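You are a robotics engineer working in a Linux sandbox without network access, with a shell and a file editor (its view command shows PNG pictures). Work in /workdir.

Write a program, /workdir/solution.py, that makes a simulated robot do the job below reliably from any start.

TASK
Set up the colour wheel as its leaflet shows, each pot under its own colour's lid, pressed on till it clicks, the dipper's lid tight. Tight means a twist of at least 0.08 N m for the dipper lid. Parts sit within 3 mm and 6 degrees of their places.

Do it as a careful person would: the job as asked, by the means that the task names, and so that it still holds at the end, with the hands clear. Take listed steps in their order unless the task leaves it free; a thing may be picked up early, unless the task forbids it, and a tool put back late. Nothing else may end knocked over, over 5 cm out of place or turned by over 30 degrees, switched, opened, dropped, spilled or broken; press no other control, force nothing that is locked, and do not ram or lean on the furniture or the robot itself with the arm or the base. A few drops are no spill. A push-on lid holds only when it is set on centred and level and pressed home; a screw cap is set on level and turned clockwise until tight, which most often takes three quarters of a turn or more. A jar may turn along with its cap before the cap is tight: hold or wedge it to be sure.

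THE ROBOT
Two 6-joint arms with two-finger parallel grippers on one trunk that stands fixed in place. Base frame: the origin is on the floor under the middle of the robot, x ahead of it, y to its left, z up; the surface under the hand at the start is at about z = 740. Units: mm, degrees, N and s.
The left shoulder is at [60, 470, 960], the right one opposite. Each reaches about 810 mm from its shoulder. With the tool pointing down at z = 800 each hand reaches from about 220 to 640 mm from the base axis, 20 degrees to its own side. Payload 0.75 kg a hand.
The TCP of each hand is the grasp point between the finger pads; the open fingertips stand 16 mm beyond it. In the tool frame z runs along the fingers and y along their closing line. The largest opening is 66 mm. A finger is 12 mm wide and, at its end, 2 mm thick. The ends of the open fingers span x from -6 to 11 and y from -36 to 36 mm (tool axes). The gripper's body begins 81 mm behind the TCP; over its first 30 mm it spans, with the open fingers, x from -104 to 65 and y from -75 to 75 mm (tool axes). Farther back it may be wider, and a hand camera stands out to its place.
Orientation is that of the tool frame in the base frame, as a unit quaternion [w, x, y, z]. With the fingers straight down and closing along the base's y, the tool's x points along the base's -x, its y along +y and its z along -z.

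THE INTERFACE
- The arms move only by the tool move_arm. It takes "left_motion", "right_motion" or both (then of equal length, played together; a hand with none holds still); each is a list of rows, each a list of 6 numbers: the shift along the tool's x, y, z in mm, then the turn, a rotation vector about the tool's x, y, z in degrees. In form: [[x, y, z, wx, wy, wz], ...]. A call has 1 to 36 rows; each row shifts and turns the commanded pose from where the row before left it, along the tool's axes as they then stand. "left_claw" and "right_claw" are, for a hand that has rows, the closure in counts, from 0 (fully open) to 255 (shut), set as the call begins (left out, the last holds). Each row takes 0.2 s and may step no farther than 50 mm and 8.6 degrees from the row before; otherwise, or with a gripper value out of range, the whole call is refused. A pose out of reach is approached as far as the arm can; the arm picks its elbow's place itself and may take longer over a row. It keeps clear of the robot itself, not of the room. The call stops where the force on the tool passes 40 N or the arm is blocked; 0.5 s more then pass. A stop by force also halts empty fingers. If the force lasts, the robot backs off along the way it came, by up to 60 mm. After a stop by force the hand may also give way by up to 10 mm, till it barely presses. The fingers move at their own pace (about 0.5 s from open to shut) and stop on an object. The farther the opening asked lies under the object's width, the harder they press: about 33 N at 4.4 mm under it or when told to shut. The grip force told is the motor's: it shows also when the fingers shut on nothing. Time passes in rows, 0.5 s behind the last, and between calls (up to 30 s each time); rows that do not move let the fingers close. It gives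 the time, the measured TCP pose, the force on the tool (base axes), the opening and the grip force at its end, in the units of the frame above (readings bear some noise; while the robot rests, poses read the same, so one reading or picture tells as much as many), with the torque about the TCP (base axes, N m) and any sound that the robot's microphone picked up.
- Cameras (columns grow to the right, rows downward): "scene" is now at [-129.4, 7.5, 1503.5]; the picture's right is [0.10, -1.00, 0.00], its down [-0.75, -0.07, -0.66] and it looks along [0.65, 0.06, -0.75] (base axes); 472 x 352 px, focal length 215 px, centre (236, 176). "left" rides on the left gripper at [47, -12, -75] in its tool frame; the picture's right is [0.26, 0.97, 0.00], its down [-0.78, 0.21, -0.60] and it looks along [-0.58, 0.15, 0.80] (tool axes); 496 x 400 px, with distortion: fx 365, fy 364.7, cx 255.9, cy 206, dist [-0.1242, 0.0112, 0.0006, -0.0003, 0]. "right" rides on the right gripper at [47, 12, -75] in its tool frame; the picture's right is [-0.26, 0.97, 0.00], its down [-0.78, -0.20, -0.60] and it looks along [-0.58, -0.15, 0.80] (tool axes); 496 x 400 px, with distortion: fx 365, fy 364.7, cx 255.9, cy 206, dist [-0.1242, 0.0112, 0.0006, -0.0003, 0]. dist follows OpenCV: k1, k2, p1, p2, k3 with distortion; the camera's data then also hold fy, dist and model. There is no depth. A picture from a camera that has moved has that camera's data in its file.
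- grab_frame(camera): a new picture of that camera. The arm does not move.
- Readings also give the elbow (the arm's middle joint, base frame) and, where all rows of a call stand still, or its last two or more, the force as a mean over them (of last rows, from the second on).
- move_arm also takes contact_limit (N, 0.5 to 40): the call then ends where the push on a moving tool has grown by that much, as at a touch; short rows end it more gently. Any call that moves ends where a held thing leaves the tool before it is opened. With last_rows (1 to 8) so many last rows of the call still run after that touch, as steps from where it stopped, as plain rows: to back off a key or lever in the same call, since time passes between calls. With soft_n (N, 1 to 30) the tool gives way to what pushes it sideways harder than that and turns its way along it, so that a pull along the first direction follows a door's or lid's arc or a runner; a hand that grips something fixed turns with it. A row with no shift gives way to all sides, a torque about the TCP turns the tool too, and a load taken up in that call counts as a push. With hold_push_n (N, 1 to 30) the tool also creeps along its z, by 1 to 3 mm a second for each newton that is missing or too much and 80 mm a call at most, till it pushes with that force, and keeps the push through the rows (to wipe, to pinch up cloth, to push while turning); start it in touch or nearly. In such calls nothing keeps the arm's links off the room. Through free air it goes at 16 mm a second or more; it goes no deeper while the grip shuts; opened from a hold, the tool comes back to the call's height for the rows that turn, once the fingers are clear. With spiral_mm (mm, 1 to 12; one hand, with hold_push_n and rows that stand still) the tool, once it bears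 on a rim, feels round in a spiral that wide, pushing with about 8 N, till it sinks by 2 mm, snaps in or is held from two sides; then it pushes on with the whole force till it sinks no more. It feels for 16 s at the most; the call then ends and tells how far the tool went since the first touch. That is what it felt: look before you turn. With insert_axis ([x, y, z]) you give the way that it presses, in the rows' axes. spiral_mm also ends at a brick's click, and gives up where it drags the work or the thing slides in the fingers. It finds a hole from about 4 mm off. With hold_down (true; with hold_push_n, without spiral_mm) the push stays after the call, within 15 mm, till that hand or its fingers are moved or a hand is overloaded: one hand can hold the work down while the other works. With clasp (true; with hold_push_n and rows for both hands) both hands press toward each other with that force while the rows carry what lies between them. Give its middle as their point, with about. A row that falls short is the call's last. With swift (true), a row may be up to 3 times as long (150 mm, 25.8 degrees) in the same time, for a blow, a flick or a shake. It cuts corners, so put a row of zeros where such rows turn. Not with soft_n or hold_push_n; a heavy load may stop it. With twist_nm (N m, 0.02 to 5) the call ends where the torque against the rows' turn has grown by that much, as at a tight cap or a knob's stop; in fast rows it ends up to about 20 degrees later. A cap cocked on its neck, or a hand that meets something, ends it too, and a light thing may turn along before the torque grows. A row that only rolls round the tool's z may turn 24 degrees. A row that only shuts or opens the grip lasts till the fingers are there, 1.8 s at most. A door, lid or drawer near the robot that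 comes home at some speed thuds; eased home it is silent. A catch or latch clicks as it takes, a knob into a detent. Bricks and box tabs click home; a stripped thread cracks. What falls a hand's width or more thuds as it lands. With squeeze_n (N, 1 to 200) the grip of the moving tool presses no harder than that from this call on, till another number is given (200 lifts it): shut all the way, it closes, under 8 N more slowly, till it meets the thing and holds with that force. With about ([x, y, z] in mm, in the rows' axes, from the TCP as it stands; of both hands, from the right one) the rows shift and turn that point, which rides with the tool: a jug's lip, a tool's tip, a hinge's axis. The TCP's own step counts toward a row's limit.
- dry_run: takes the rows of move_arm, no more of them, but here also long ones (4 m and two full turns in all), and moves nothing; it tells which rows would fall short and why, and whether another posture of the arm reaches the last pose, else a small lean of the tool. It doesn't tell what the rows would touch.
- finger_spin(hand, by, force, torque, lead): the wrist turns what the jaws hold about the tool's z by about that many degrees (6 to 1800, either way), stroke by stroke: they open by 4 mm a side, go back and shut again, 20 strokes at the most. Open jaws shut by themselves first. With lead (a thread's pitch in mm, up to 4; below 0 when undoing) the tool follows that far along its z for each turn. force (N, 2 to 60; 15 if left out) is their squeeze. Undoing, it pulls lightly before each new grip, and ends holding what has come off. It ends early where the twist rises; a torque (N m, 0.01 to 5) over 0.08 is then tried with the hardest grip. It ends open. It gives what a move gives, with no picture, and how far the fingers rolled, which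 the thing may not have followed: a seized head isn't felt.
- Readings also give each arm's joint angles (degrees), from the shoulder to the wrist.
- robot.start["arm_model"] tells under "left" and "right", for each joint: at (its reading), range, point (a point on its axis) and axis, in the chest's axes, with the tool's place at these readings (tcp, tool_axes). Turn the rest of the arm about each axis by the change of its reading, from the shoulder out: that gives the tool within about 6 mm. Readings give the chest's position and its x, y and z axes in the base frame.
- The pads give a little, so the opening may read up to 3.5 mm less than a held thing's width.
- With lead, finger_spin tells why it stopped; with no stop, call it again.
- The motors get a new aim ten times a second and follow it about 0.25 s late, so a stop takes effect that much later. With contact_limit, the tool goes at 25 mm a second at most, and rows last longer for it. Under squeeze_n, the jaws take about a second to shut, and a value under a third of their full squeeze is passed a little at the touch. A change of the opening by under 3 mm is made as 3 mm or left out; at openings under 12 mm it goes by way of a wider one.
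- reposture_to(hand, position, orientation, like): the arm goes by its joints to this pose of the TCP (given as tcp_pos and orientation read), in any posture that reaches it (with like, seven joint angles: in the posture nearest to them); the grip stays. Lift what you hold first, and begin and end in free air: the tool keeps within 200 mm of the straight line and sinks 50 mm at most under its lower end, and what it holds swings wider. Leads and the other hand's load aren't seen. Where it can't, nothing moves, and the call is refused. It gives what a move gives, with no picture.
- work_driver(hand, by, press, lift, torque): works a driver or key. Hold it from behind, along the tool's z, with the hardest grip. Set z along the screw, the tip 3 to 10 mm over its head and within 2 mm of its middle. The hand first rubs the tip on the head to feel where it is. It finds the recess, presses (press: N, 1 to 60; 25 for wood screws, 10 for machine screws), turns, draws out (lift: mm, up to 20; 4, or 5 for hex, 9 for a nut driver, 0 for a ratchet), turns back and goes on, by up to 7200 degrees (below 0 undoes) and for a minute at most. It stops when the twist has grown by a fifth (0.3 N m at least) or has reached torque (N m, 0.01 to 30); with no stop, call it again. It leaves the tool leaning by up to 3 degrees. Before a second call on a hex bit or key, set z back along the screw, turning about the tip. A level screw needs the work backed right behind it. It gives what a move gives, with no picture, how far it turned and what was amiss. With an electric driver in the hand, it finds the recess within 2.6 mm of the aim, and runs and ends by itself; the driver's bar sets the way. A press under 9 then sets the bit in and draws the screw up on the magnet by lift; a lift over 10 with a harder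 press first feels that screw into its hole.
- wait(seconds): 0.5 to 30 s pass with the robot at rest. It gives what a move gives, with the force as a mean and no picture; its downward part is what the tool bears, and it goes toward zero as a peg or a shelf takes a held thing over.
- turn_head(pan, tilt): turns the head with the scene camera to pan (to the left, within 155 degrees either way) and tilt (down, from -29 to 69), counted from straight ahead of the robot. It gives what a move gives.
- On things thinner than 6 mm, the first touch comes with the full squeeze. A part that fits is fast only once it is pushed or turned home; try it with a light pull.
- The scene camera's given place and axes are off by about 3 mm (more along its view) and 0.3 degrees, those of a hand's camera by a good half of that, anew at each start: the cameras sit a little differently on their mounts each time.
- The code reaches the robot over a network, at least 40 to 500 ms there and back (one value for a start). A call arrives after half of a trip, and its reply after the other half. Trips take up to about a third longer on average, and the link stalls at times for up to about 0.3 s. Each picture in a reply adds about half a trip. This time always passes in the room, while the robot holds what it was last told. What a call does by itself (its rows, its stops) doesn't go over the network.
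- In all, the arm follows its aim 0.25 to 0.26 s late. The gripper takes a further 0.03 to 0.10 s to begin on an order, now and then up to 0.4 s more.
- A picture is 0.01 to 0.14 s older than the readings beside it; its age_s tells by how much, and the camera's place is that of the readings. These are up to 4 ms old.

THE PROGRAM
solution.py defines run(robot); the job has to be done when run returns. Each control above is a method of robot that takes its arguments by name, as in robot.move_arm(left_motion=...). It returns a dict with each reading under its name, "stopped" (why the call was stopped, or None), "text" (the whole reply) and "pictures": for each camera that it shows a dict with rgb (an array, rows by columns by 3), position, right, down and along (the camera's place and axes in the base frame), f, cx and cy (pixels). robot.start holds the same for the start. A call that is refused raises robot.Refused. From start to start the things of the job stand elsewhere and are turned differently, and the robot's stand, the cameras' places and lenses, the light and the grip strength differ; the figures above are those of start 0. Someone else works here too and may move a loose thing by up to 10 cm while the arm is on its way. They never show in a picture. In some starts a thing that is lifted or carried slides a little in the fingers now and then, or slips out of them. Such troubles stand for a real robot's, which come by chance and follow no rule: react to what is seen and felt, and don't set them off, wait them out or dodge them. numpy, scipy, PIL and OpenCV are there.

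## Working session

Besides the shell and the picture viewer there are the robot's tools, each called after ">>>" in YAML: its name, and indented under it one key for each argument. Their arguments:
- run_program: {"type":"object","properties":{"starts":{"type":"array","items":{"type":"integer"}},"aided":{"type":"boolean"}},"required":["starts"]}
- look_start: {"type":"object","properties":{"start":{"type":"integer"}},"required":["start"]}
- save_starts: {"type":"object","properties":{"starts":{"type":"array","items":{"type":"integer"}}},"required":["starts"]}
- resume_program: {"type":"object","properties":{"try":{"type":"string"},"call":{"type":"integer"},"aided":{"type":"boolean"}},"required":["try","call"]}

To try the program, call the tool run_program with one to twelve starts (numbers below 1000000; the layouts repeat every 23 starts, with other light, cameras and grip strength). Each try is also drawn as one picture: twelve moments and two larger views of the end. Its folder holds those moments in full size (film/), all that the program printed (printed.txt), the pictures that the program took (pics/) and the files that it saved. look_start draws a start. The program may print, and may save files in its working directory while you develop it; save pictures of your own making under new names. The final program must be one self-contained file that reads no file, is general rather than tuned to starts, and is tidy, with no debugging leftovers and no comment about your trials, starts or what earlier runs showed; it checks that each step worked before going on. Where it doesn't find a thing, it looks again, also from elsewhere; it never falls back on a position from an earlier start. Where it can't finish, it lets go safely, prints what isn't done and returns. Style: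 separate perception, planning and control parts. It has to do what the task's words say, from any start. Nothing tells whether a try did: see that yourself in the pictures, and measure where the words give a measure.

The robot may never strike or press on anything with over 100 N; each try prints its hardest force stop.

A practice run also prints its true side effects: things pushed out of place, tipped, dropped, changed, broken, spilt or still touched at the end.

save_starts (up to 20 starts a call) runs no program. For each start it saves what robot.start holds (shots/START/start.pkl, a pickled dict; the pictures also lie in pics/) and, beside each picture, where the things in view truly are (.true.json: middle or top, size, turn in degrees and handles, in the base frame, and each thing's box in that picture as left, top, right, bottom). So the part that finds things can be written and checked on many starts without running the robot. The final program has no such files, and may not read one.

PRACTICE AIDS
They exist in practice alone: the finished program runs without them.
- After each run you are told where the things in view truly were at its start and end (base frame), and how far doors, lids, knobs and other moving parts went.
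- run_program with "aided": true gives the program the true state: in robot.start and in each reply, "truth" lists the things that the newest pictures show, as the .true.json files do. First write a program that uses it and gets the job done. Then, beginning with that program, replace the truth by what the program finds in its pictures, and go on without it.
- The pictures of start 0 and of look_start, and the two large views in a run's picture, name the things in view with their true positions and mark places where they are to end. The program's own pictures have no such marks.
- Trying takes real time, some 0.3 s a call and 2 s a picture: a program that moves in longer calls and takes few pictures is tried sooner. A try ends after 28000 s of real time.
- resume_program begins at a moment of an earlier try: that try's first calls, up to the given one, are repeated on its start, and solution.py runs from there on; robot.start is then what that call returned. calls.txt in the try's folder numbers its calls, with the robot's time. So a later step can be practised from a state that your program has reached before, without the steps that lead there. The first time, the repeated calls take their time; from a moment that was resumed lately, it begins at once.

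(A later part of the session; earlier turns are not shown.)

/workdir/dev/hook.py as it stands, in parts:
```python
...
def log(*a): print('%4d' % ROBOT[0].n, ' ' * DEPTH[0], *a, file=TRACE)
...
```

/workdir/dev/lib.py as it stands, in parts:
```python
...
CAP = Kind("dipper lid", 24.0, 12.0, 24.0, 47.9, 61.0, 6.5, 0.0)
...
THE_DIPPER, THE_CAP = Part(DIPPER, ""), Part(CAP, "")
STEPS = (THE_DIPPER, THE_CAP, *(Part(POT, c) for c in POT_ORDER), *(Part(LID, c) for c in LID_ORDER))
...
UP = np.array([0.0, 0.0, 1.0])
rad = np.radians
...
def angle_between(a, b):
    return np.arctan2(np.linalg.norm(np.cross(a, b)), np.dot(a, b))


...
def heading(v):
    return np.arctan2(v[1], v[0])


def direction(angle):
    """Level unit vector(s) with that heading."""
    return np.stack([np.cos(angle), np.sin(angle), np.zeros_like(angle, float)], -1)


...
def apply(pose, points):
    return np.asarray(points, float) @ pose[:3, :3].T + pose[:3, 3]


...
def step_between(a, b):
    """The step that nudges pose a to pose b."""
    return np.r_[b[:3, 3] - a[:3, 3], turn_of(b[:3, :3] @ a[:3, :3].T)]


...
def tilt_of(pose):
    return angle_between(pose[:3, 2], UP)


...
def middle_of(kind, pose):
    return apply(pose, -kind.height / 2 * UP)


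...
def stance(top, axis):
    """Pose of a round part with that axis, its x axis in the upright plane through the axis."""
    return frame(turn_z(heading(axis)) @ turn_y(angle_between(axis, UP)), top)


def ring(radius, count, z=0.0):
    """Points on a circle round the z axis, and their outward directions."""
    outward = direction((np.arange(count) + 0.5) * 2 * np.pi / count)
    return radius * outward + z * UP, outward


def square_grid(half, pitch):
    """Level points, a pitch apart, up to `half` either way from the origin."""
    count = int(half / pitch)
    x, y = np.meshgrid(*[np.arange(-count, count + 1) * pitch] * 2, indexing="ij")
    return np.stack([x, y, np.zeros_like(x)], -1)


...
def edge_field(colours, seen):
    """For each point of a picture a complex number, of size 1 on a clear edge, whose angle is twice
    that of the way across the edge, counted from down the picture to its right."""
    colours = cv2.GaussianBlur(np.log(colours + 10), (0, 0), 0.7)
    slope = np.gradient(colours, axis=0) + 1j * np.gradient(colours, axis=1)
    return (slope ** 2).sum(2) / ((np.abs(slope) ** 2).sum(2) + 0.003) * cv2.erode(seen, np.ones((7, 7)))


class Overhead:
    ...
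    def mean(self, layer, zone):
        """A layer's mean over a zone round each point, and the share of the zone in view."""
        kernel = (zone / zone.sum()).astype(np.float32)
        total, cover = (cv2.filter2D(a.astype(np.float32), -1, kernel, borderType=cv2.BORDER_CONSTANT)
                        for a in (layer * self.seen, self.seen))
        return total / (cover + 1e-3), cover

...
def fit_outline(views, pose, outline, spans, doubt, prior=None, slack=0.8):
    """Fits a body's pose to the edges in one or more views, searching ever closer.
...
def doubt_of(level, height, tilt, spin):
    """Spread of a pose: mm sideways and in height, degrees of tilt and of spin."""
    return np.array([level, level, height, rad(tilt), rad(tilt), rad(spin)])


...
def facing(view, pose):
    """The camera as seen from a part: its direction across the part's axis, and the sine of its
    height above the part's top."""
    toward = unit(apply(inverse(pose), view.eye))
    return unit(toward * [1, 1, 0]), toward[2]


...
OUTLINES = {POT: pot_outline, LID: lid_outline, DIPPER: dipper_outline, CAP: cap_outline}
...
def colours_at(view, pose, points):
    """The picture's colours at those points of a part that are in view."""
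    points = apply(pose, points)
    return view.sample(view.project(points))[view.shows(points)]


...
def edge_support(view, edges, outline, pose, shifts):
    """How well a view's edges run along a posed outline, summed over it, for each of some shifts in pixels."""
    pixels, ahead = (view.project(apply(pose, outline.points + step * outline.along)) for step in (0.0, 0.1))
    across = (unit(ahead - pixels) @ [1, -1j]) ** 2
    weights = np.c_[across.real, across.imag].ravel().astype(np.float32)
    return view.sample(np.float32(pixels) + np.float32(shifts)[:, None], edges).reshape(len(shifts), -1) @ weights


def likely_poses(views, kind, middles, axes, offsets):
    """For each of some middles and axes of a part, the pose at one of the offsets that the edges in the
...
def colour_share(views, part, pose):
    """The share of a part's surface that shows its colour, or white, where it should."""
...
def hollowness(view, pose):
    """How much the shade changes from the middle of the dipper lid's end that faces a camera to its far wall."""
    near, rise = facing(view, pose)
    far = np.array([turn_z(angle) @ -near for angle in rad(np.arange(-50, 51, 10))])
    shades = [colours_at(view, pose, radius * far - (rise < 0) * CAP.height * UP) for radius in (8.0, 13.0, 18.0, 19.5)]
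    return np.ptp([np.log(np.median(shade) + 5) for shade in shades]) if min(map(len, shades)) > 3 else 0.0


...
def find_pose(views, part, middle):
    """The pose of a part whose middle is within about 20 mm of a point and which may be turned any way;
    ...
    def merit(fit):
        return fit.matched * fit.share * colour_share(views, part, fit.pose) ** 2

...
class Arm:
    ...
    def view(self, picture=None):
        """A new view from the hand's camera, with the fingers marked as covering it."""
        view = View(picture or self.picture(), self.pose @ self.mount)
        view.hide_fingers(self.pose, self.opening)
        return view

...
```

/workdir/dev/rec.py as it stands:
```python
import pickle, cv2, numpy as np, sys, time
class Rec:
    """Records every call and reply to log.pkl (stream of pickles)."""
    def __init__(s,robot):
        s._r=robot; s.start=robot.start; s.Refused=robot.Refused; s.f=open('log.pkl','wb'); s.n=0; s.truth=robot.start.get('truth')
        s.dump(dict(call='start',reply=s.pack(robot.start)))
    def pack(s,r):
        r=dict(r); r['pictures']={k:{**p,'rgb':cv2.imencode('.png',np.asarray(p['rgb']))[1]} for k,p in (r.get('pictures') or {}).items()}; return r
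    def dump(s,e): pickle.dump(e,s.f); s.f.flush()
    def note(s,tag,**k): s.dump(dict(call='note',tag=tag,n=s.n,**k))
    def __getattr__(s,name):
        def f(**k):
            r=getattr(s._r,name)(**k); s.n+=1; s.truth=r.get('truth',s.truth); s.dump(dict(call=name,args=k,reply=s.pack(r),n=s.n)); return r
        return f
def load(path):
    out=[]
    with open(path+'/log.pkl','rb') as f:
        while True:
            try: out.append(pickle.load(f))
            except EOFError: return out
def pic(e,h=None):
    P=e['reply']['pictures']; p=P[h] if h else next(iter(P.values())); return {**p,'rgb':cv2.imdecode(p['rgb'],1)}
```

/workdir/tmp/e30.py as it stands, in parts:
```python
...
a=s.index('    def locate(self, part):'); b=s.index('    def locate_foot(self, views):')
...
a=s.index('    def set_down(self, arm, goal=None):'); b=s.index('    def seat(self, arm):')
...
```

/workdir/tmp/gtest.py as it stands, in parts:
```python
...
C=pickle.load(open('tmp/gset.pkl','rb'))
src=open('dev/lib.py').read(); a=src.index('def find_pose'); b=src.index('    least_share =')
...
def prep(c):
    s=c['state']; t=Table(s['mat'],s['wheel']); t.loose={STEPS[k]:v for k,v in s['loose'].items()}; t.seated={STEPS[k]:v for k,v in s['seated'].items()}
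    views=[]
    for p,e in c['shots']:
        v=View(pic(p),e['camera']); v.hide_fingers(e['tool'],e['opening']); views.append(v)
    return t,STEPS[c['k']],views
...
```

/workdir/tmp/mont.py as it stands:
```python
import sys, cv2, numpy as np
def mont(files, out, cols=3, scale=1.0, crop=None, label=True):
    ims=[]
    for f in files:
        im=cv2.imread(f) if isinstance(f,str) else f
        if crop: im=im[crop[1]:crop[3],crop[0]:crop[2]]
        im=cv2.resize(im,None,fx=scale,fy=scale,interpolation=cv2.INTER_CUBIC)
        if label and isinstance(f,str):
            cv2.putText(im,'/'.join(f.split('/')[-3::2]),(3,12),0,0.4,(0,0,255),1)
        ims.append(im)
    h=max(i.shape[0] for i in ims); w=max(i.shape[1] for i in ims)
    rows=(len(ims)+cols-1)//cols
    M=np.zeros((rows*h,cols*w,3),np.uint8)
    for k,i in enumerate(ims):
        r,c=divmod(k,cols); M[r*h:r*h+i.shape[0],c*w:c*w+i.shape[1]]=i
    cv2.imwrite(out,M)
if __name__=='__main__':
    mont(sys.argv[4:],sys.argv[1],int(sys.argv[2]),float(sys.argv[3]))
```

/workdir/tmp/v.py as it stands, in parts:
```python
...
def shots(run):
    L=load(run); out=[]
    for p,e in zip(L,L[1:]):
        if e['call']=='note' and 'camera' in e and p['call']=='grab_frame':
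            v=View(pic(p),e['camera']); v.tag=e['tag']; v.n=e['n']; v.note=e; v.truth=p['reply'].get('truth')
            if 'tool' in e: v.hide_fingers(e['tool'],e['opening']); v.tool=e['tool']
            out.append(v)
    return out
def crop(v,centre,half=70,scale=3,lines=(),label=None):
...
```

```bash
cd /workdir && cat > tmp/d4.py <<'EOF'
from v import *
import lib
S=shots('runs/036_start52'); ims=[]
def hol(view,pose):
    near,rise=facing(view,pose)
    pts=np.vstack([ring(r,24,-(rise<0)*CAP.height)[0] for r in (6,11,15,18)])
    c=colours_at(view,pose,pts).mean(1)
    return round(rise,2),round(hollowness(view,pose),2),round(np.log((np.percentile(c,60)+5)/(np.percentile(c,8)+5)),2)
for n,at in ((302,[556.3,-305.4,776]),(322,[553.5,-304.6,776.4]),(392,[553.3,-306.9,778.5])):
    V=[v for v in S if n-5<=v.n<=n]; P=[v for v in S if v.n==n+3]
    pose=find_pose(V,THE_CAP,np.array(at)); print(pose[:3,3],middle_of(CAP,pose),np.degrees(tilt_of(pose)),np.degrees(heading(pose[:3,2])),[hol(v,pose) for v in V+P])
    for v in V+P: ims.append(crop(v,[553,-305,776],60 if v in V else 90,3 if v in V else 2,[apply(pose,OUTLINES[CAP](v,pose).points)],label='%d %s'%(v.n,v.tag)))
cv2.imwrite('tmp/a.png',np.vstack([np.hstack(ims[i:i+4]) for i in range(0,len(ims),4)]))
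EOF
python3 tmp/d4.py | sed 's/np.float..//g'
```

```text
Traceback (most recent call last):
  File "/workdir/tmp/d4.py", line 11, in <module>
    pose=find_pose(V,THE_CAP,np.array(at)); print(pose[:3,3],middle_of(CAP,pose),np.degrees(tilt_of(pose)),np.degrees(heading(pose[:3,2])),[hol(v,pose) for v in V+P])
                                                                                                                                            ~~~^^^^^^^^
  File "/workdir/tmp/d4.py", line 6, in hol
    pts=np.vstack([ring(r,24,-(rise<0)*CAP.height)[0] for r in (6,11,15,18)])
                             ^^^^^^^^^
TypeError: The numpy boolean negative, the `-` operator, is not supported, use the `~` operator or the logical_not function instead.
```

View /workdir/tmp/a.png

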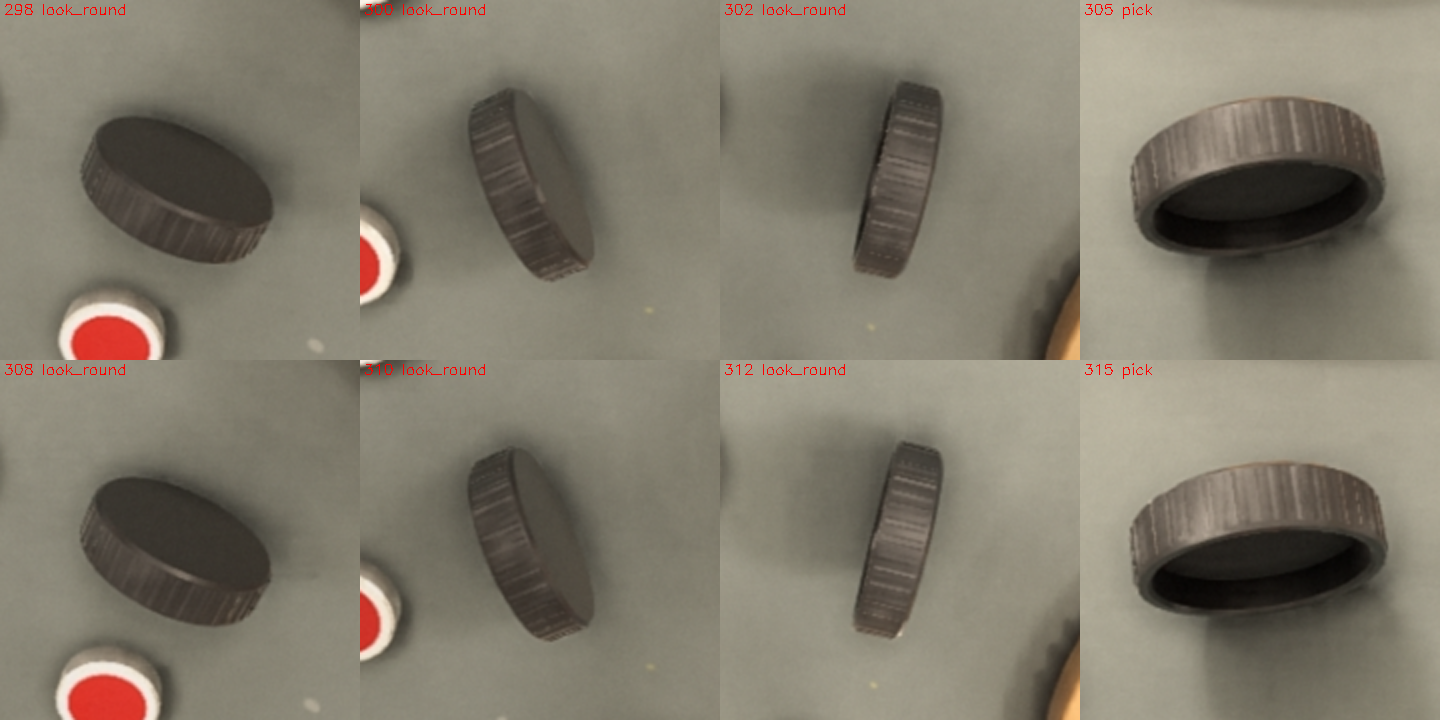

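```bash
cd /workdir && sed -i 's/-(rise<0)\*CAP.height/-CAP.height*(rise<0)/' tmp/d4.py && python3 tmp/d4.py | sed 's/np.float..//g'
```

```text
[ 555.69 -309.97  774.31] [ 552.47 -305.01  775.28] 99.21742252209324 -57.02884903406529 [((-0.58), (0.48), (0.04)), ((-0.41), (0.22), (0.08)), ((-0.12), (0.09), (0.2)), ((0.22), (0.08), (0.77))]
[ 549.62 -302.1   779.96] [ 553.08 -306.82  778.63] 77.13183498441502 126.32359266544395 [((0.62), (0.17), (0.05)), ((0.46), (0.15), (0.15)), ((0.16), (0.3), (0.25)), ((0.53), (0.06), (0.07))]
[ 550.7  -299.75  776.39] [ 553.98 -304.72  775.67] 83.1413736973817 123.3655539458128 [((0.51), (0.39), (0.05)), ((0.32), (0.12), (0.06)), ((0.02), (0.16), (0.26)), ((0.39), (0.15), (0.06))]
```

View /workdir/tmp/a.png

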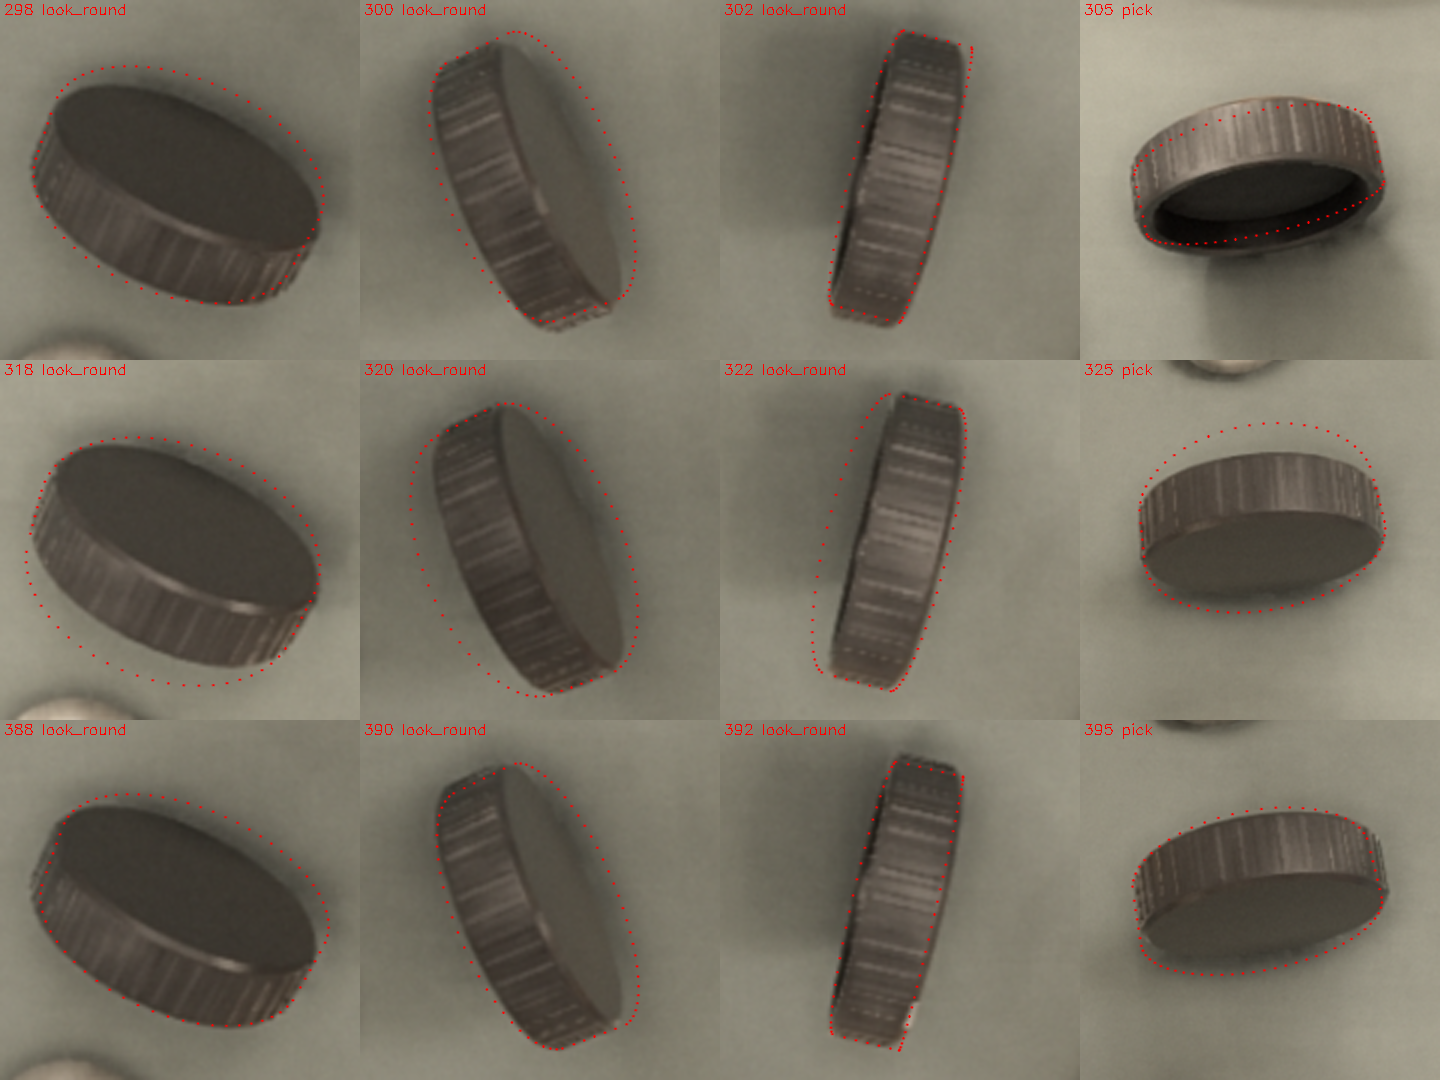

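```bash
cd /workdir && cat src/b_view.py
```

```text
# ======================================================================================
# Perception: pictures and edges
# ======================================================================================

def finger_line(line, side, opening, along):
    """Tool-frame points at the fractions `along` of a line on one finger."""
    points = line[0] + np.asarray(along)[:, None] * (line[1] - line[0])
    return (points + [0.0, opening / 2, 0.0]) * [1.0, side, 1.0]


def camera_pose(picture):
    axes = np.array([picture["right"], picture["down"], picture["along"]], float).T
    return frame(nearest_rotation(axes), picture["position"])


class View:
    """A picture together with the pose of its camera."""

    def __init__(self, picture, pose):
        self.image = np.asarray(picture["rgb"], np.float32)
        self.focal = np.array([picture["f"], picture.get("fy", picture["f"])], float)
        self.centre = np.array([picture["cx"], picture["cy"]], float) - 0.5
        self.distortion = np.array(picture.get("dist", np.zeros(5)), float)
        self.pose = pose
        self.open = np.ones(self.image.shape[:2], np.float32)

    @property
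    def eye(self):
        return self.pose[:3, 3]

    def project(self, points):
        local = (points - self.eye) @ self.pose[:3, :3]
        depth = np.maximum(local[..., 2], 1e-3)
        x, y = local[..., 0] / depth, local[..., 1] / depth
        k1, k2, p1, p2, k3 = self.distortion
        r2 = np.minimum(x * x + y * y, 2.5)
        gain = 1 + r2 * (k1 + r2 * (k2 + r2 * k3))
        bent = np.stack([x * gain + 2 * p1 * x * y + p2 * (r2 + 2 * x * x),
                         y * gain + 2 * p2 * x * y + p1 * (r2 + 2 * y * y)], -1)
        return np.clip(bent * self.focal + self.centre, -1e4, 1e4)

    def rays(self, pixels):
        """Unit directions, in base axes, of the lines of sight through the pixels."""
        pixels = np.asarray(pixels, float)
        matrix = np.diag([*self.focal, 1.0])
        matrix[:2, 2] = self.centre
        flat = cv2.undistortPointsIter(pixels.reshape(-1, 1, 2), matrix, self.distortion,
                                       None, None, (3, 30, 1e-9)).reshape(pixels.shape)
        return unit(np.concatenate([flat, np.ones_like(flat[..., :1])], -1)) @ self.pose[:3, :3].T

    def on_level(self, pixels, z):
        rays = self.rays(pixels)
        return self.eye + rays * (z - self.eye[2]) / np.minimum(rays[..., 2:], -1e-3)

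    def sample(self, pixels, layer=None):
        """Values of the picture, or of a layer of its size, at a list or grid of pixels."""
        grid = np.asarray(pixels, np.float32)
        if grid.ndim == 2:
            return self.sample(grid[None], layer)[0]
        return cv2.remap(self.image if layer is None else layer, grid[..., 0], grid[..., 1],
                         cv2.INTER_LINEAR, borderMode=cv2.BORDER_CONSTANT)

    def shows(self, points):
        return self.sample(self.project(points), self.open) > 0.99

    def without(self, bodies):
        """This view with the convex outlines of some sets of points marked as covered."""
        other = copy.copy(self)
        other.open = self.open.copy()
        for points in bodies:
            if ((points - self.eye) @ self.pose[:3, 2]).min() > 20:
                hull = cv2.convexHull(np.round(self.project(points)).astype(np.int32))
                cv2.fillConvexPoly(other.open, hull, 0.0)
                cv2.polylines(other.open, [hull], True, 0.0, 3)
        return other

    def hide_fingers(self, tool, opening):
        for side in (-1, 1):
            outline = np.vstack([finger_line(FINGER_FRONT, side, opening, np.linspace(2.8, 0, 12)),
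                                 finger_line(FINGER_TIP, side, opening, [1.0, 0.0]),
                                 finger_line(FINGER_BACK, side, opening, np.linspace(0, 1.6, 12))])
            pixels = self.project(apply(tool, outline))
            corner = [pixels[0, 0] + side * 500, pixels[-1, 1] + 500]
            polygon = np.round(np.vstack([pixels, corner])).astype(np.int32)
            cv2.fillPoly(self.open, [polygon], 0.0)
            cv2.polylines(self.open, [polygon], True, 0.0, 5)


def warmth(colours):
    """High on bright wood, low on the grey mat."""
    return 1.5 * np.log(colours[..., 0] + 10) - np.log(colours[..., 2] + 10)


def edge_field(colours, seen):
    """For each point of a picture a complex number, of size 1 on a clear edge, whose angle is twice
    that of the way across the edge, counted from down the picture to its right."""
    colours = cv2.GaussianBlur(np.log(colours + 10), (0, 0), 0.7)
    slope = np.gradient(colours, axis=0) + 1j * np.gradient(colours, axis=1)
    return (slope ** 2).sum(2) / ((np.abs(slope) ** 2).sum(2) + 0.003) * cv2.erode(seen, np.ones((7, 7)))


class Overhead:
    """A view redrawn as from straight above, on a square grid round a centre and on its level."""

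    def __init__(self, view, centre, half, pitch):
        self.pitch, self.centre = pitch, centre
        self.grid = self.offsets(half) + centre
        pixels = view.project(self.grid)
        self.colours = view.sample(pixels)
        self.seen = (view.sample(pixels, view.open) > 0.99).astype(np.float32)

    def offsets(self, half):
        return square_grid(half, self.pitch)

    def mean(self, layer, zone):
        """A layer's mean over a zone round each point, and the share of the zone in view."""
        kernel = (zone / zone.sum()).astype(np.float32)
        total, cover = (cv2.filter2D(a.astype(np.float32), -1, kernel, borderType=cv2.BORDER_CONSTANT)
                        for a in (layer * self.seen, self.seen))
        return total / (cover + 1e-3), cover

    def contrast(self, layer, high, low, least=1.0):
        """How much a layer is higher in one zone than in another; it fades where less than the
        share `least` of them is in view."""
        (first, first_cover), (second, second_cover) = self.mean(layer, high), self.mean(layer, low)
        return (first - second) * np.clip(np.minimum(first_cover, second_cover) / least, 0, 1) ** 4

    def roundness(self, inner, outer):
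        """How well edges run along a ring round each point, from -1 to 1."""
        edges = edge_field(self.colours, self.seen)
        offsets = self.offsets(outer) @ [1, 1j, 0]
        zone = (np.abs(offsets) > inner) & (np.abs(offsets) < outer)
        kernel = zone * np.exp(2j * np.angle(offsets)) / zone.sum()
        return sum(cv2.filter2D(part(edges).astype(np.float32), -1, part(kernel).astype(np.float32),
                                borderType=cv2.BORDER_CONSTANT) for part in (np.real, np.imag))

    def peak(self, layer, reach=np.inf):
        """A layer's highest value within reach of the centre, and its place."""
        layer = np.where(np.abs(self.grid - self.centre).max(2) <= reach, layer, -np.inf)
        index = np.unravel_index(layer.argmax(), layer.shape)
        return layer[index], self.grid[index]


DARKER, BRIGHTER, WHITER, WARMER, ANY = range(5)


class Outline:
    """Edges expected on a body, in its own frame: points, the edges' directions there, the
    way across them, and how the picture changes when going that way."""

    def __init__(self):
        self.points, self.along, self.across = np.zeros((3, 0, 3))
        self.change = np.zeros(0, int)

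    def add(self, points, along, across, change):
        self.points = np.vstack([self.points, points])
        self.along = np.vstack([self.along, np.broadcast_to(along, points.shape)])
        self.across = np.vstack([self.across, np.broadcast_to(across, points.shape)])
        self.change = np.r_[self.change, np.full(len(points), change)]
        return self

    def add_circle(self, centre, radius, count, change, keep=None):
        points, outward = ring(radius, count)
        if keep is not None:
            points, outward = points[keep(outward)], outward[keep(outward)]
        return self.add(points + centre, np.cross(UP, outward), outward, change)


def find_edges(view, pose, outline, span):
    """Looks up to `span` pixels across each point of a posed outline for its edge.
    Gives the edges' pixels, their normals, which were in view and which were found."""
    points = apply(pose, outline.points)
    pixels = view.project(points)
    along = view.project(points + 0.05 * unit(outline.along) @ pose[:3, :3].T) - pixels
    across = view.project(points + 0.05 * outline.across @ pose[:3, :3].T) - pixels
    normals = unit(along[:, ::-1] * [1, -1])
    normals *= np.where((normals * across).sum(1) < 0, -1, 1)[:, None]
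    offsets = np.arange(-span - 3, span + 3.1, 0.5)
    probes = pixels[:, None] + offsets[None, :, None] * normals[:, None]
    clear = view.sample(probes, view.open) > 0.99
    slope = 2 * gaussian_filter1d(view.sample(probes), 2, axis=1, order=1)
    inside = view.sample(pixels - 3 * normals)
    lacking = inside.max(1, keepdims=True) - inside + 1.0
    whitening = (slope * (lacking / lacking.sum(1, keepdims=True))[:, None]).sum(2)
    choices = [-slope.mean(2), slope.mean(2), whitening, slope[..., 0] - slope[..., 2], np.sqrt((slope ** 2).mean(2))]
    strength = np.choose(outline.change[:, None], choices)
    before, middle, after = strength[:, 5:-7], strength[:, 6:-6], strength[:, 7:-5]
    peak = (middle >= before) & (middle > after) & (middle > 2.0) & clear[:, 3:-9] & clear[:, 9:-3]
    enough = np.maximum(8.0, 0.5 * np.where(peak, middle, 0).max(1, keepdims=True))
    score = np.where(peak, np.minimum(middle, enough) * np.exp(-(offsets[6:-6] / span) ** 2), 0)
    best = score.argmax(1)
    a, b, c = (s[np.arange(len(best)), best] for s in (before, middle, after))
    distance = offsets[best + 6] + 0.25 * np.clip((a - c) / np.minimum(a - 2 * b + c, -1e-6), -2, 2)
    in_view = clear[:, len(offsets) // 2]
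    return pixels + distance[:, None] * normals, normals, in_view, in_view & (score.max(1) > 0)


class Fit:
    """A fitted pose, with how many outline points were in view and how many lay on edges."""

    def __init__(self, pose, in_view, matched):
        self.pose, self.in_view, self.matched = pose, in_view, matched

    @property
    def share(self):
        return self.matched / max(self.in_view, 1)


def fit_outline(views, pose, outline, spans, doubt, prior=None, slack=0.8):
    """Fits a body's pose to the edges in one or more views, searching ever closer.
    `doubt` is the spread of the prior pose: shifts and turns along the base axes, or a matrix
    with one such step in each column.
    `outline` may be a function of the view and the pose, for edges that depend on them.
    An edge within `slack` pixels of its place counts as a match."""
    prior = pose if prior is None else prior
    stiffness = np.diag(1 / np.square(doubt)) if np.ndim(doubt) == 1 else np.linalg.inv(doubt @ doubt.T)
    in_view, errors = 0, np.zeros(0)
    for span in spans:
        sightings, in_view = [], 0
        for view in views:
            shape = outline(view, pose) if callable(outline) else outline
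            pixels, normals, visible, found = find_edges(view, pose, shape, span)
            sightings.append((view, shape.points[found], pixels[found], normals[found]))
            in_view += visible.sum()

        def misfit(trial):
            return np.concatenate([((view.project(apply(trial, points)) - pixels) * normals).sum(1)
                                   for view, points, pixels, normals in sightings])

        scale = max(0.75 * slack, span / 3)
        for _ in range(3):
            errors = misfit(pose)
            slopes = np.stack([(misfit(nudged(pose, step)) - errors) / step.sum()
                               for step in np.diag([0.01] * 3 + [1e-4] * 3)], 1)
            weights = 1 / (1 + (errors / scale) ** 2) ** 2 / (2 * scale) ** 2
            pull = slopes.T @ (weights * errors) + stiffness @ step_between(prior, pose)
            pose = nudged(pose, -np.linalg.solve(slopes.T @ (slopes * weights[:, None]) + stiffness, pull))
        errors = misfit(pose)
    return Fit(pose, in_view, int((np.abs(errors) < slack).sum()))


def doubt_of(level, height, tilt, spin):
    """Spread of a pose: mm sideways and in height, degrees of tilt and of spin."""
    return np.array([level, level, height, rad(tilt), rad(tilt), rad(spin)])


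def locate_camera(pictures, mount):
    """The camera's pose on the hand, from the fingers' outline in its (picture, opening)s."""
    views = {View(picture, mount): opening for picture, opening in pictures}

    def fingers(view, _):
        outline = Outline()
        for side in (-1, 1):
            for line, ends, across in ((FINGER_TIP, (0.2, 0.8), (0, -side, 1)),
                                       (FINGER_BACK, (0, 1), (-1, -side, 0)),
                                       (FINGER_FRONT, (0, 1), (1, 0, 1))):
                points = finger_line(line, side, views[view], np.linspace(*ends, 8))
                outline.add(points, points[1] - points[0], across, BRIGHTER)
        return outline

    fit = fit_outline(list(views), np.eye(4), fingers, (16, 10, 6, 3, 2), doubt_of(3, 3, 0.01, 0.01))
    return inverse(fit.pose) @ mount


# ======================================================================================
# Perception: the mat and the wheel
# ======================================================================================

def search_mat(view, centre):
    """The pose of the grey mat, which lies under the given point, on the wooden table."""
    plan = Overhead(view, np.r_[centre[:2], MAT_Z], 800, 6.0)
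    best = (-np.inf, None)
    for spin in rad(np.arange(-12, 13, 2)):
        off = (np.abs(plan.offsets(480) @ turn_z(spin))[..., :2] - MAT_HALF).max(2)
        score, place = plan.peak(plan.contrast(warmth(plan.colours), abs(off - 14) < 12, abs(off + 14) < 12, 0.5), 300)
        best = max(best, (score, frame(turn_z(spin), place)), key=lambda found: found[0])
    return best[1]


def mat_outline():
    outline = Outline()
    for outward in direction(np.arange(4) * np.pi / 2):
        along = np.cross(UP, outward)
        spread = np.abs(along[:2]) @ MAT_HALF - 15
        outline.add(outward * np.r_[MAT_HALF, 0.0] + np.arange(-spread, spread, 12)[:, None] * along, along, outward, WARMER)
    return outline


def well_direction(colour):
    """Direction of a colour's well in the wheel's frame, whose x points at the yellow dot."""
    return direction(-COLOURS.index(colour) * np.pi / 4)


def wheel_outline(empty_wells=COLOURS, empty_socket=True, dots=True):
    outline = Outline().add_circle(0.0, WHEEL_RADIUS, 160, DARKER)
    for colour in empty_wells:
        outline.add_circle(WELL_RING * well_direction(colour), WELL_RADIUS, 36, BRIGHTER)
    for colour in DOTTED if dots else ():
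        outline.add_circle(DOT_RING * well_direction(colour), DOT_RADIUS, 20, ANY)
    for normal in direction(np.pi / 6 + np.arange(6 if empty_socket else 0) * np.pi / 3):
        along = np.cross(UP, normal)
        outline.add(SOCKET_APOTHEM * normal + np.linspace(-11, 11, 10)[:, None] * along,
                    along, normal, BRIGHTER)
    return outline


def search_wheel(view, guess, reach, empty_wells=COLOURS):
    """Finds the bright wheel and its dark wells within `reach` of a guessed pose and within a
    sixteenth of a turn.  Gives its pose and its contrast, about 1 at best."""
    plan = Overhead(view, guess[:3, 3], reach + WHEEL_RADIUS + 14, 1.5)
    light = np.log(plan.colours.mean(2) + 10)
    wood = (plan.colours[..., 0] > 1.15 * plan.colours[..., 2]).astype(np.float32)
    radius = np.linalg.norm(plan.offsets(23), axis=2)
    well = (np.tanh(2 * plan.contrast(light, abs(radius - 20) < 2.5, radius < 14))
            * plan.mean(wood, radius < 22.5)[0] ** 4)
    radius = np.linalg.norm(plan.offsets(WHEEL_RADIUS + 14), axis=2) - WHEEL_RADIUS
    rim = np.tanh(4 * plan.contrast(warmth(plan.colours), abs(radius + 7) < 5, abs(radius - 8) < 5, least=0.3))
    best = (-np.inf, guess)
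    for spin in rad(np.arange(-21, 24, 3)):
        rotation = turn_z(spin) @ guess[:3, :3]
        shifts = [np.round(WELL_RING / plan.pitch * rotation @ well_direction(c)).astype(int) for c in empty_wells]
        total = (3 * rim + sum(np.roll(well, -shift[:2], (0, 1)) for shift in shifts)) / (3 + len(shifts))
        score, place = plan.peak(total - 0.02 * abs(spin), reach)
        best = max(best, (score, frame(rotation, place)), key=lambda found: found[0])
    return best[1], best[0]


def orient_wheel(views, pose):
    """Turns a wheel pose by eighths so that its x points at the yellow dot."""
    spots = np.vstack([np.zeros((1, 3)), ring(2.5, 6)[0]])
    tints = np.zeros((8, 3))
    for view in views:
        for index, colour in enumerate(COLOURS):
            dot = apply(pose, DOT_RING * well_direction(colour) + spots)
            wood = apply(pose, DOT_RING * turn_z(0.2) @ well_direction(colour) + spots)
            if view.shows(np.vstack([dot, wood])).all():
                dot, wood = (np.log(view.sample(view.project(p)).mean(0) + 10) for p in (dot, wood))
                tints[index] += dot - wood
    tints -= tints.mean(1, keepdims=True)
    expected = {"yellow": (0.3, 0.5, -0.8), "red": (0.8, -0.6, -0.2), "blue": (-0.6, -0.2, 0.8)}
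    scores = [sum(tints[(COLOURS.index(colour) + k) % 8] @ expected[colour] for colour in DOTTED)
              for k in range(8)]
    return pose @ frame(turn_z(-np.argmax(scores) * np.pi / 4), 0.0)


def sight_bare_wheel(view, guess, oriented):
    """The empty wheel's pose as a camera sees it whose own pose is far from sure; None if it
    isn't there.  Unless the guess is `oriented`, its turn is found from the dots."""
    doubt = doubt_of(10, 10, 5, 5)
    pose, contrast = search_wheel(view, guess, 140)
    if contrast < 0.3:
        return None
    pose = fit_outline([view], pose, wheel_outline(empty_socket=False, dots=False), (14, 10, 6, 4), doubt).pose
    fit = fit_outline([view], pose if oriented else orient_wheel([view], pose), wheel_outline(), (8, 5, 3, 2), doubt)
    return fit.pose if fit.matched > 120 and fit.share > 0.55 else None


ArmModel = namedtuple("ArmModel", "chain mount sightings")
ARM_DOUBT = np.r_[rad([1.0, 0.6, 0.6, 2.5, 2.0, 4.0]), [1.5] * 3, 1.2, 1.2, 0.4, [0.3] * 3, rad([0.2] * 3)]


def fit_arms(models, wheel):
    """Fits the errors of one arm or both to their sightings of the wheel, each being joint angles
    and the wheel's pose as seen from the camera.  Gives each arm's true chain and camera mount,
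    the wheel's pose and the greatest misfit in mm."""
    spread = np.r_[doubt_of(30, 0.2, 0.05, 10), np.tile(ARM_DOUBT, len(models))]
    weights = np.outer([2.5 / max(1.0, np.linalg.norm(seen[:3, 3]) / 200)
                        for model in models for _, seen in model.sightings], [1, 1, 1, 150, 150, 150])

    def unpack(scaled):
        errors = scaled * spread
        return ([(model.chain.corrected(own[:12]), nudged(model.mount, own[12:]))
                 for model, own in zip(models, errors[6:].reshape(len(models), -1))], nudged(wheel, errors[:6]))

    def steps(scaled):
        truths, true_wheel = unpack(scaled)
        return np.array([step_between(true_wheel, chain.pose(angles) @ mount @ seen)
                         for model, (chain, mount) in zip(models, truths) for angles, seen in model.sightings])

    best = least_squares(lambda scaled: np.r_[scaled, (steps(scaled) * weights).ravel()], np.zeros(len(spread)),
                         method="lm", xtol=1e-4, ftol=1e-4).x
    return (*unpack(best), np.abs(steps(best)[:, :3]).max())
```

```bash
cd /workdir && cat tmp/gtest.py
```

```text
from v import *
import pickle,time,lib
C=pickle.load(open('tmp/gset.pkl','rb'))
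src=open('dev/lib.py').read(); a=src.index('def find_pose'); b=src.index('    least_share =')
exec(src[a:b].replace('find_pose','raw_pose')+'    return fit\n',lib.__dict__)
def prep(c):
    s=c['state']; t=Table(s['mat'],s['wheel']); t.loose={STEPS[k]:v for k,v in s['loose'].items()}; t.seated={STEPS[k]:v for k,v in s['seated'].items()}
    views=[]
    for p,e in c['shots']:
        v=View(pic(p),e['camera']); v.hide_fingers(e['tool'],e['opening']); views.append(v)
    return t,STEPS[c['k']],views
if __name__=='__main__':
  sel=[i for i,c in enumerate(C) if eval(sys.argv[2])]
  for i in sel[int(sys.argv[1])::2]:
    c=C[i]; t,part,views=prep(c)
    f=lib.raw_pose(views,part,c['at']); e=np.linalg.norm(middle_of(part.kind,f.pose)-c['c']) if c['c'] is not None else -1
    low=apply(f.pose,part_shape(part.kind))[:,2].min()-t.floor(middle_of(part.kind,f.pose))
    print(i,c['run'][-2:],c['n'],part,'T%d'%c['tilt'] if c['near'] else 'neg','e%.0f t%.0f m%d s%.2f c%.2f low%.0f'%(e,np.degrees(tilt_of(f.pose)),f.matched,f.share,colour_share(views,part,f.pose),low),'other'*t.is_another(part,f.pose))
```

```bash
cd /workdir && python3 tmp/gset.py 035 036 && cat > tmp/gt2.py <<'EOF'
from gtest import *
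from functools import lru_cache
@lru_cache(maxsize=8)
def soft(view):
    f=edge_field(view.image,view.open); return cv2.GaussianBlur(np.dstack([f.real,f.imag]).astype(np.float32),(0,0),1.5)
def support(views,kind,pose):
    o=[OUTLINES[kind](v,pose) for v in views]
    return sum(edge_support(v,soft(v),x,pose,np.zeros((1,2)))[0] for v,x in zip(views,o))/(sum(len(x.points) for x in o)+20)
lib.support=support
exec(src[a:b].replace('find_pose','raw2').replace('return fit.matched * fit.share *','return fit.matched * max(0,support(views, part.kind, fit.pose))**2 *')+'    return fit\n',lib.__dict__)
sel=[i for i,c in enumerate(C) if c['near'] and c['tilt']>5 or (STEPS[c['k']] is THE_CAP and c['found'])]
for i in sel[int(sys.argv[1])::2]:
    c=C[i]; t,part,views=prep(c); out=[]
    for fn in (lib.raw_pose,lib.raw2):
        f=fn(views,part,c['at']); e=np.linalg.norm(middle_of(part.kind,f.pose)-c['c']) if c['c'] is not None else -1
        out.append((e,np.degrees(tilt_of(f.pose)),f.matched,f.share,colour_share(views,part,f.pose),support(views,part.kind,f.pose),f.pose))
    d=step_between(out[0][-1],out[1][-1]); same=np.linalg.norm(middle_of(part.kind,out[0][-1])-middle_of(part.kind,out[1][-1]))<1.5 and angle_between(out[0][-1][:3,2],out[1][-1][:3,2])<rad(4)
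    print(i,'same' if same else 'DIFF',c['run'][-2:],c['n'],part,'T%d'%c['tilt'],*['| e%.0f t%.0f m%d s%.2f c%.2f u%.2f'%o[:-1] for o in out[:2-same]],flush=True)
EOF
(python3 tmp/gt2.py 0 > tmp/f0.txt 2>&1 & python3 tmp/gt2.py 1 > tmp/f1.txt 2>&1; wait); cat tmp/f0.txt tmp/f1.txt | grep -c same;  cat tmp/f0.txt tmp/f1.txt | sort -n | grep -v same
```

```text
449 156 8 78
Still running in the background as job /tmp/bash_jobs.1000/6d224590a247 (pid 12903).
```

```bash
cd /workdir && cat /tmp/bash_jobs.1000/6d224590a247/stdout; cat tmp/f0.txt tmp/f1.txt | grep same | awk '{print $NF}' | sort | awk '{printf "%s ",$1}'
```

```text
449 156 8 78
95
8 DIFF 23 226 dipper lid T-1 | e-1 t1 m152 s0.84 c0.99 u0.49 | e-1 t179 m150 s0.83 c0.99 u0.49
14 DIFF 23 398 red pot T90 | e1 t87 m125 s0.69 c0.96 u0.45 | e1 t78 m126 s0.70 c0.95 u0.52
18 DIFF 23 524 yellow pot T90 | e1 t91 m198 s0.72 c0.77 u0.46 | e2 t98 m137 s0.60 c0.92 u0.46
30 DIFF 24 166 dipper lid T-1 | e-1 t12 m120 s0.57 c0.96 u0.55 | e-1 t16 m147 s0.70 c0.96 u0.58
153 DIFF 25 1452 blue pot T90 | e4 t87 m137 s0.76 c0.96 u0.43 | e3 t80 m125 s0.69 c0.99 u0.48
166 DIFF 26 618 orange pot T90 | e1 t89 m136 s0.76 c0.99 u0.42 | e2 t80 m123 s0.68 c0.99 u0.52
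220 DIFF 34 277 dipper T23 | e9 t20 m236 s0.58 c1.00 u0.50 | e8 t24 m239 s0.59 c1.00 u0.54
265 DIFF 50 766 orange pot T90 | e0 t88 m124 s0.69 c0.99 u0.45 | e1 t80 m122 s0.68 c0.99 u0.51
286 DIFF 50 1530 yellow lid T180 | e1 t176 m275 s0.83 c0.98 u0.62 | e1 t178 m265 s0.82 c0.99 u0.63
308 DIFF 52 721 teal pot T90 | e2 t91 m149 s0.83 c0.99 u0.61 | e3 t87 m158 s0.69 c0.99 u0.62
340 DIFF 54 398 pink pot T90 | e2 t92 m165 s0.72 c0.99 u0.43 | e1 t92 m153 s0.67 c0.99 u0.45
341 DIFF 54 425 pink pot T90 | e4 t88 m129 s0.72 c0.99 u0.39 | e5 t93 m127 s0.71 c0.99 u0.41
389 DIFF 55 184 dipper lid T-1 | e-1 t30 m113 s0.59 c0.99 u0.36 | e-1 t42 m117 s0.58 c0.98 u0.39
393 DIFF 55 530 green pot T180 | e2 t170 m140 s0.78 c0.99 u0.61 | e2 t175 m134 s0.74 c0.99 u0.63
429 DIFF 66 277 pink pot T48 | e11 t162 m108 s0.60 c0.88 u0.41 | e4 t48 m164 s0.72 c0.99 u0.49
430 DIFF 66 285 pink pot T48 | e12 t168 m137 s0.57 c0.87 u0.40 | e4 t49 m183 s0.64 c0.99 u0.52
u0.36 u0.38 u0.40 u0.41 u0.44 u0.44 u0.45 u0.45 u0.45 u0.46 u0.46 u0.50 u0.51 u0.53 u0.53 u0.53 u0.54 u0.54 u0.55 u0.55 u0.55 u0.55 u0.56 u0.56 u0.56 u0.56 u0.57 u0.57 u0.58 u0.58 u0.58 u0.58 u0.58 u0.59 u0.59 u0.59 u0.59 u0.59 u0.59 u0.59 u0.59 u0.60 u0.60 u0.60 u0.60 u0.60 u0.61 u0.61 u0.61 u0.61 u0.62 u0.62 u0.62 u0.62 u0.62 u0.63 u0.63 u0.63 u0.64 u0.64 u0.64 u0.64 u0.64 u0.64 u0.64 u0.64 u0.64 u0.65 u0.65 u0.65 u0.66 u0.66 u0.66 u0.66 u0.66 u0.66 u0.67 u0.67 u0.67 u0.67 u0.67 u0.67 u0.67 u0.68 u0.68 u0.68 u0.68 u0.68 u0.69 u0.69 u0.69 u0.69 u0.70 u0.70 u0.72 
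```

```bash
cd /workdir && cat tmp/f0.txt tmp/f1.txt | grep "dipper lid"; cat > tmp/d5.py <<'EOF'
from v import *
from functools import lru_cache
@lru_cache(maxsize=8)
def soft(view):
    f=edge_field(view.image,view.open); return cv2.GaussianBlur(np.dstack([f.real,f.imag]).astype(np.float32),(0,0),1.5)
def support(views,kind,pose):
    o=[OUTLINES[kind](v,pose) for v in views]
    return sum(edge_support(v,soft(v),x,pose,np.zeros((1,2)))[0] for v,x in zip(views,o))/(sum(len(x.points) for x in o)+20)
S=shots('runs/036_start52'); ims=[]
V=[v for v in S if 297<=v.n<=302]
ax=direction(rad(122)); g=stance(np.array([553,-305,776.])+6*ax,ax)
offs=np.vstack([square_grid(9,1.).reshape(-1,3)+r*UP for r in np.arange(-9,10.)])
g=likely_poses(V,CAP,[middle_of(CAP,g)],[ax],offs)[0]
for views in (V,V[:1],V[1:2],V[2:]):
    f=fit_outline(views,g,OUTLINES[CAP],(4,3,2),doubt_of(4,4,10,10),slack=1.2)
    print(middle_of(CAP,f.pose),np.degrees(tilt_of(f.pose)),f.matched,f.share,support(views,CAP,f.pose),support(views,CAP,g))
    if views is V: ims+=[crop(v,[553,-305,776],60,3,[apply(p,OUTLINES[CAP](v,p).points)]) for p in (g,f.pose) for v in V]
cv2.imwrite('tmp/a.png',np.vstack([np.hstack(ims[i:i+3]) for i in range(0,len(ims),3)]))
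EOF
python3 tmp/d5.py
```

```text
8 DIFF 23 226 dipper lid T-1 | e-1 t1 m152 s0.84 c0.99 u0.49 | e-1 t179 m150 s0.83 c0.99 u0.49
30 DIFF 24 166 dipper lid T-1 | e-1 t12 m120 s0.57 c0.96 u0.55 | e-1 t16 m147 s0.70 c0.96 u0.58
298 same 52 281 dipper lid T-1 | e-1 t1 m147 s0.82 c0.99 u0.63
338 same 54 279 dipper lid T-1 | e-1 t2 m158 s0.88 c0.99 u0.54
134 same 25 206 dipper lid T-1 | e-1 t175 m146 s0.81 c0.99 u0.66
189 same 28 145 dipper lid T-1 | e-1 t178 m143 s0.79 c0.99 u0.45
239 same 50 210 dipper lid T-1 | e-1 t179 m147 s0.82 c0.99 u0.53
299 same 52 302 dipper lid T-1 | e-1 t81 m128 s0.61 c0.96 u0.45
389 DIFF 55 184 dipper lid T-1 | e-1 t30 m113 s0.59 c0.99 u0.36 | e-1 t42 m117 s0.58 c0.98 u0.39
[ 553.82 -306.53  776.43] 89.75846335099263 174 0.8285714285714286 0.54578155 0.48220247
[ 553.91 -306.57  776.1 ] 89.53229536415498 63 0.9 0.53588974 0.499969
[ 554.08 -306.59  775.9 ] 89.31273794732199 58 0.8285714285714286 0.3857988 0.35366505
[ 553.45 -306.55  775.45] 90.66484756289644 56 0.8 0.47852352 0.3786612
```

View /workdir/tmp/a.png

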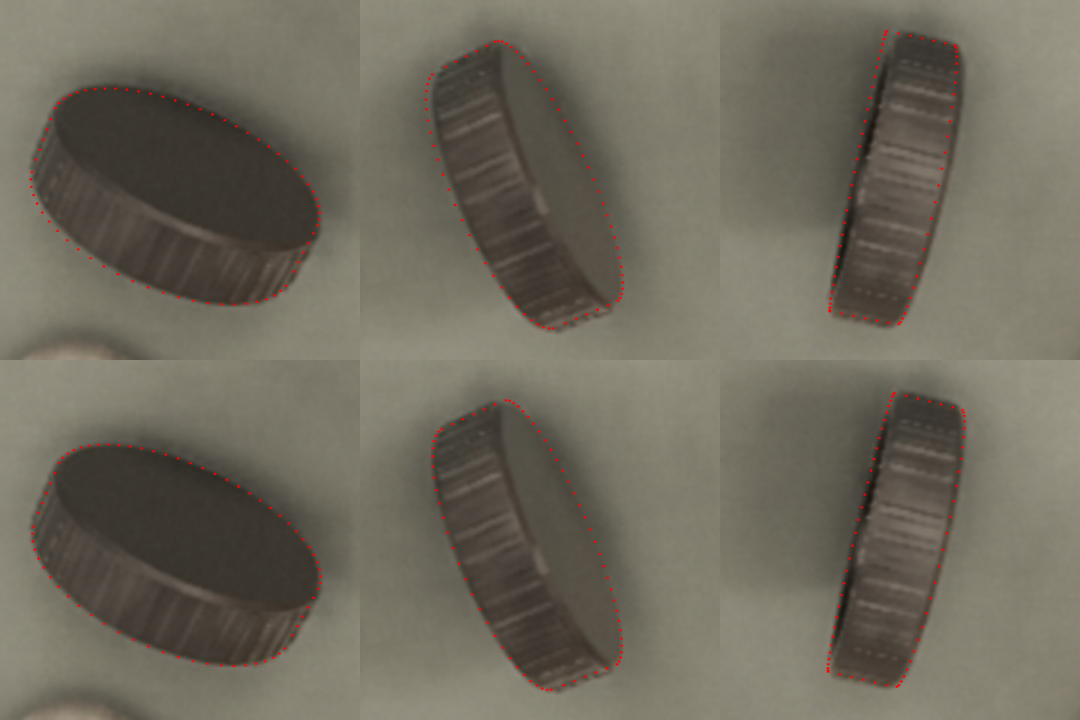

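```bash
cd /workdir && python3 - <<'EOF'
s=open('tmp/gt2.py').read()
s=s.replace("'return fit.matched * max(0,support(views, part.kind, fit.pose))**2 *')","'return fit.matched * fit.share * max(0,support(views, part.kind, fit.pose)) *').replace('(9, 1.0, (4, 3, 2)))','(9, 1.0, (4, 3, 2)), (5, 1.0, (4, 3, 2)))')")
s=s.replace("for i in sel[","sel=[8,14,18,30,153,166,220,265,286,299,308,340,341,389,393,429,430]+[i for i,c in enumerate(C) if c['near'] and not c['found']]\nfor i in sel[")
open('tmp/gt3.py','w').write(s)
EOF
(python3 tmp/gt3.py 0 > tmp/f0.txt 2>&1 & python3 tmp/gt3.py 1 > tmp/f1.txt 2>&1; wait); cat tmp/f0.txt tmp/f1.txt | sort -n -u
```

```text
8 same 23 226 dipper lid T-1 | e-1 t1 m152 s0.84 c0.99 u0.49
14 DIFF 23 398 red pot T90 | e1 t87 m125 s0.69 c0.96 u0.45 | e1 t78 m126 s0.70 c0.95 u0.52
18 same 23 524 yellow pot T90 | e1 t91 m198 s0.72 c0.77 u0.46
30 DIFF 24 166 dipper lid T-1 | e-1 t12 m120 s0.57 c0.96 u0.55 | e-1 t16 m147 s0.70 c0.96 u0.58
33 same 24 280 pink pot T90 | e2 t89 m123 s0.54 c0.96 u0.44
34 same 24 288 pink pot T90 | e2 t88 m187 s0.56 c0.96 u0.44
35 same 24 296 pink pot T90 | e2 t90 m194 s0.58 c0.96 u0.46
129 DIFF 25 111 dipper T0 | e23 t0 m63 s0.23 c1.00 u0.19 | e20 t5 m69 s0.26 c1.00 u0.19
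138 same 25 364 pink pot T82 | e2 t74 m99 s0.55 c0.95 u0.36
153 same 25 1452 blue pot T90 | e4 t87 m137 s0.76 c0.96 u0.43
166 same 26 618 orange pot T90 | e1 t89 m136 s0.76 c0.99 u0.42
208 same 34 139 dipper T23 | e8 t21 m178 s0.56 c1.00 u0.50
220 DIFF 34 277 dipper T23 | e9 t20 m236 s0.58 c1.00 u0.50 | e8 t26 m248 s0.61 c1.00 u0.57
265 DIFF 50 766 orange pot T90 | e0 t88 m124 s0.69 c0.99 u0.45 | e1 t81 m120 s0.67 c0.99 u0.51
286 DIFF 50 1530 yellow lid T180 | e1 t176 m275 s0.83 c0.98 u0.62 | e1 t178 m265 s0.82 c0.99 u0.63
299 same 52 302 dipper lid T-1 | e-1 t81 m128 s0.61 c0.96 u0.45
308 same 52 721 teal pot T90 | e2 t91 m149 s0.83 c0.99 u0.61
340 same 54 398 pink pot T90 | e2 t92 m165 s0.72 c0.99 u0.43
341 same 54 425 pink pot T90 | e4 t88 m129 s0.72 c0.99 u0.39
383 DIFF 55 98 dipper T0 | e19 t11 m77 s0.21 c1.00 u0.11 | e19 t17 m78 s0.22 c1.00 u0.13
389 same 55 184 dipper lid T-1 | e-1 t30 m113 s0.59 c0.99 u0.36
393 same 55 530 green pot T180 | e2 t170 m140 s0.78 c0.99 u0.61
429 same 66 277 pink pot T48 | e11 t162 m108 s0.60 c0.88 u0.41
430 same 66 285 pink pot T48 | e12 t168 m137 s0.57 c0.87 u0.40
```

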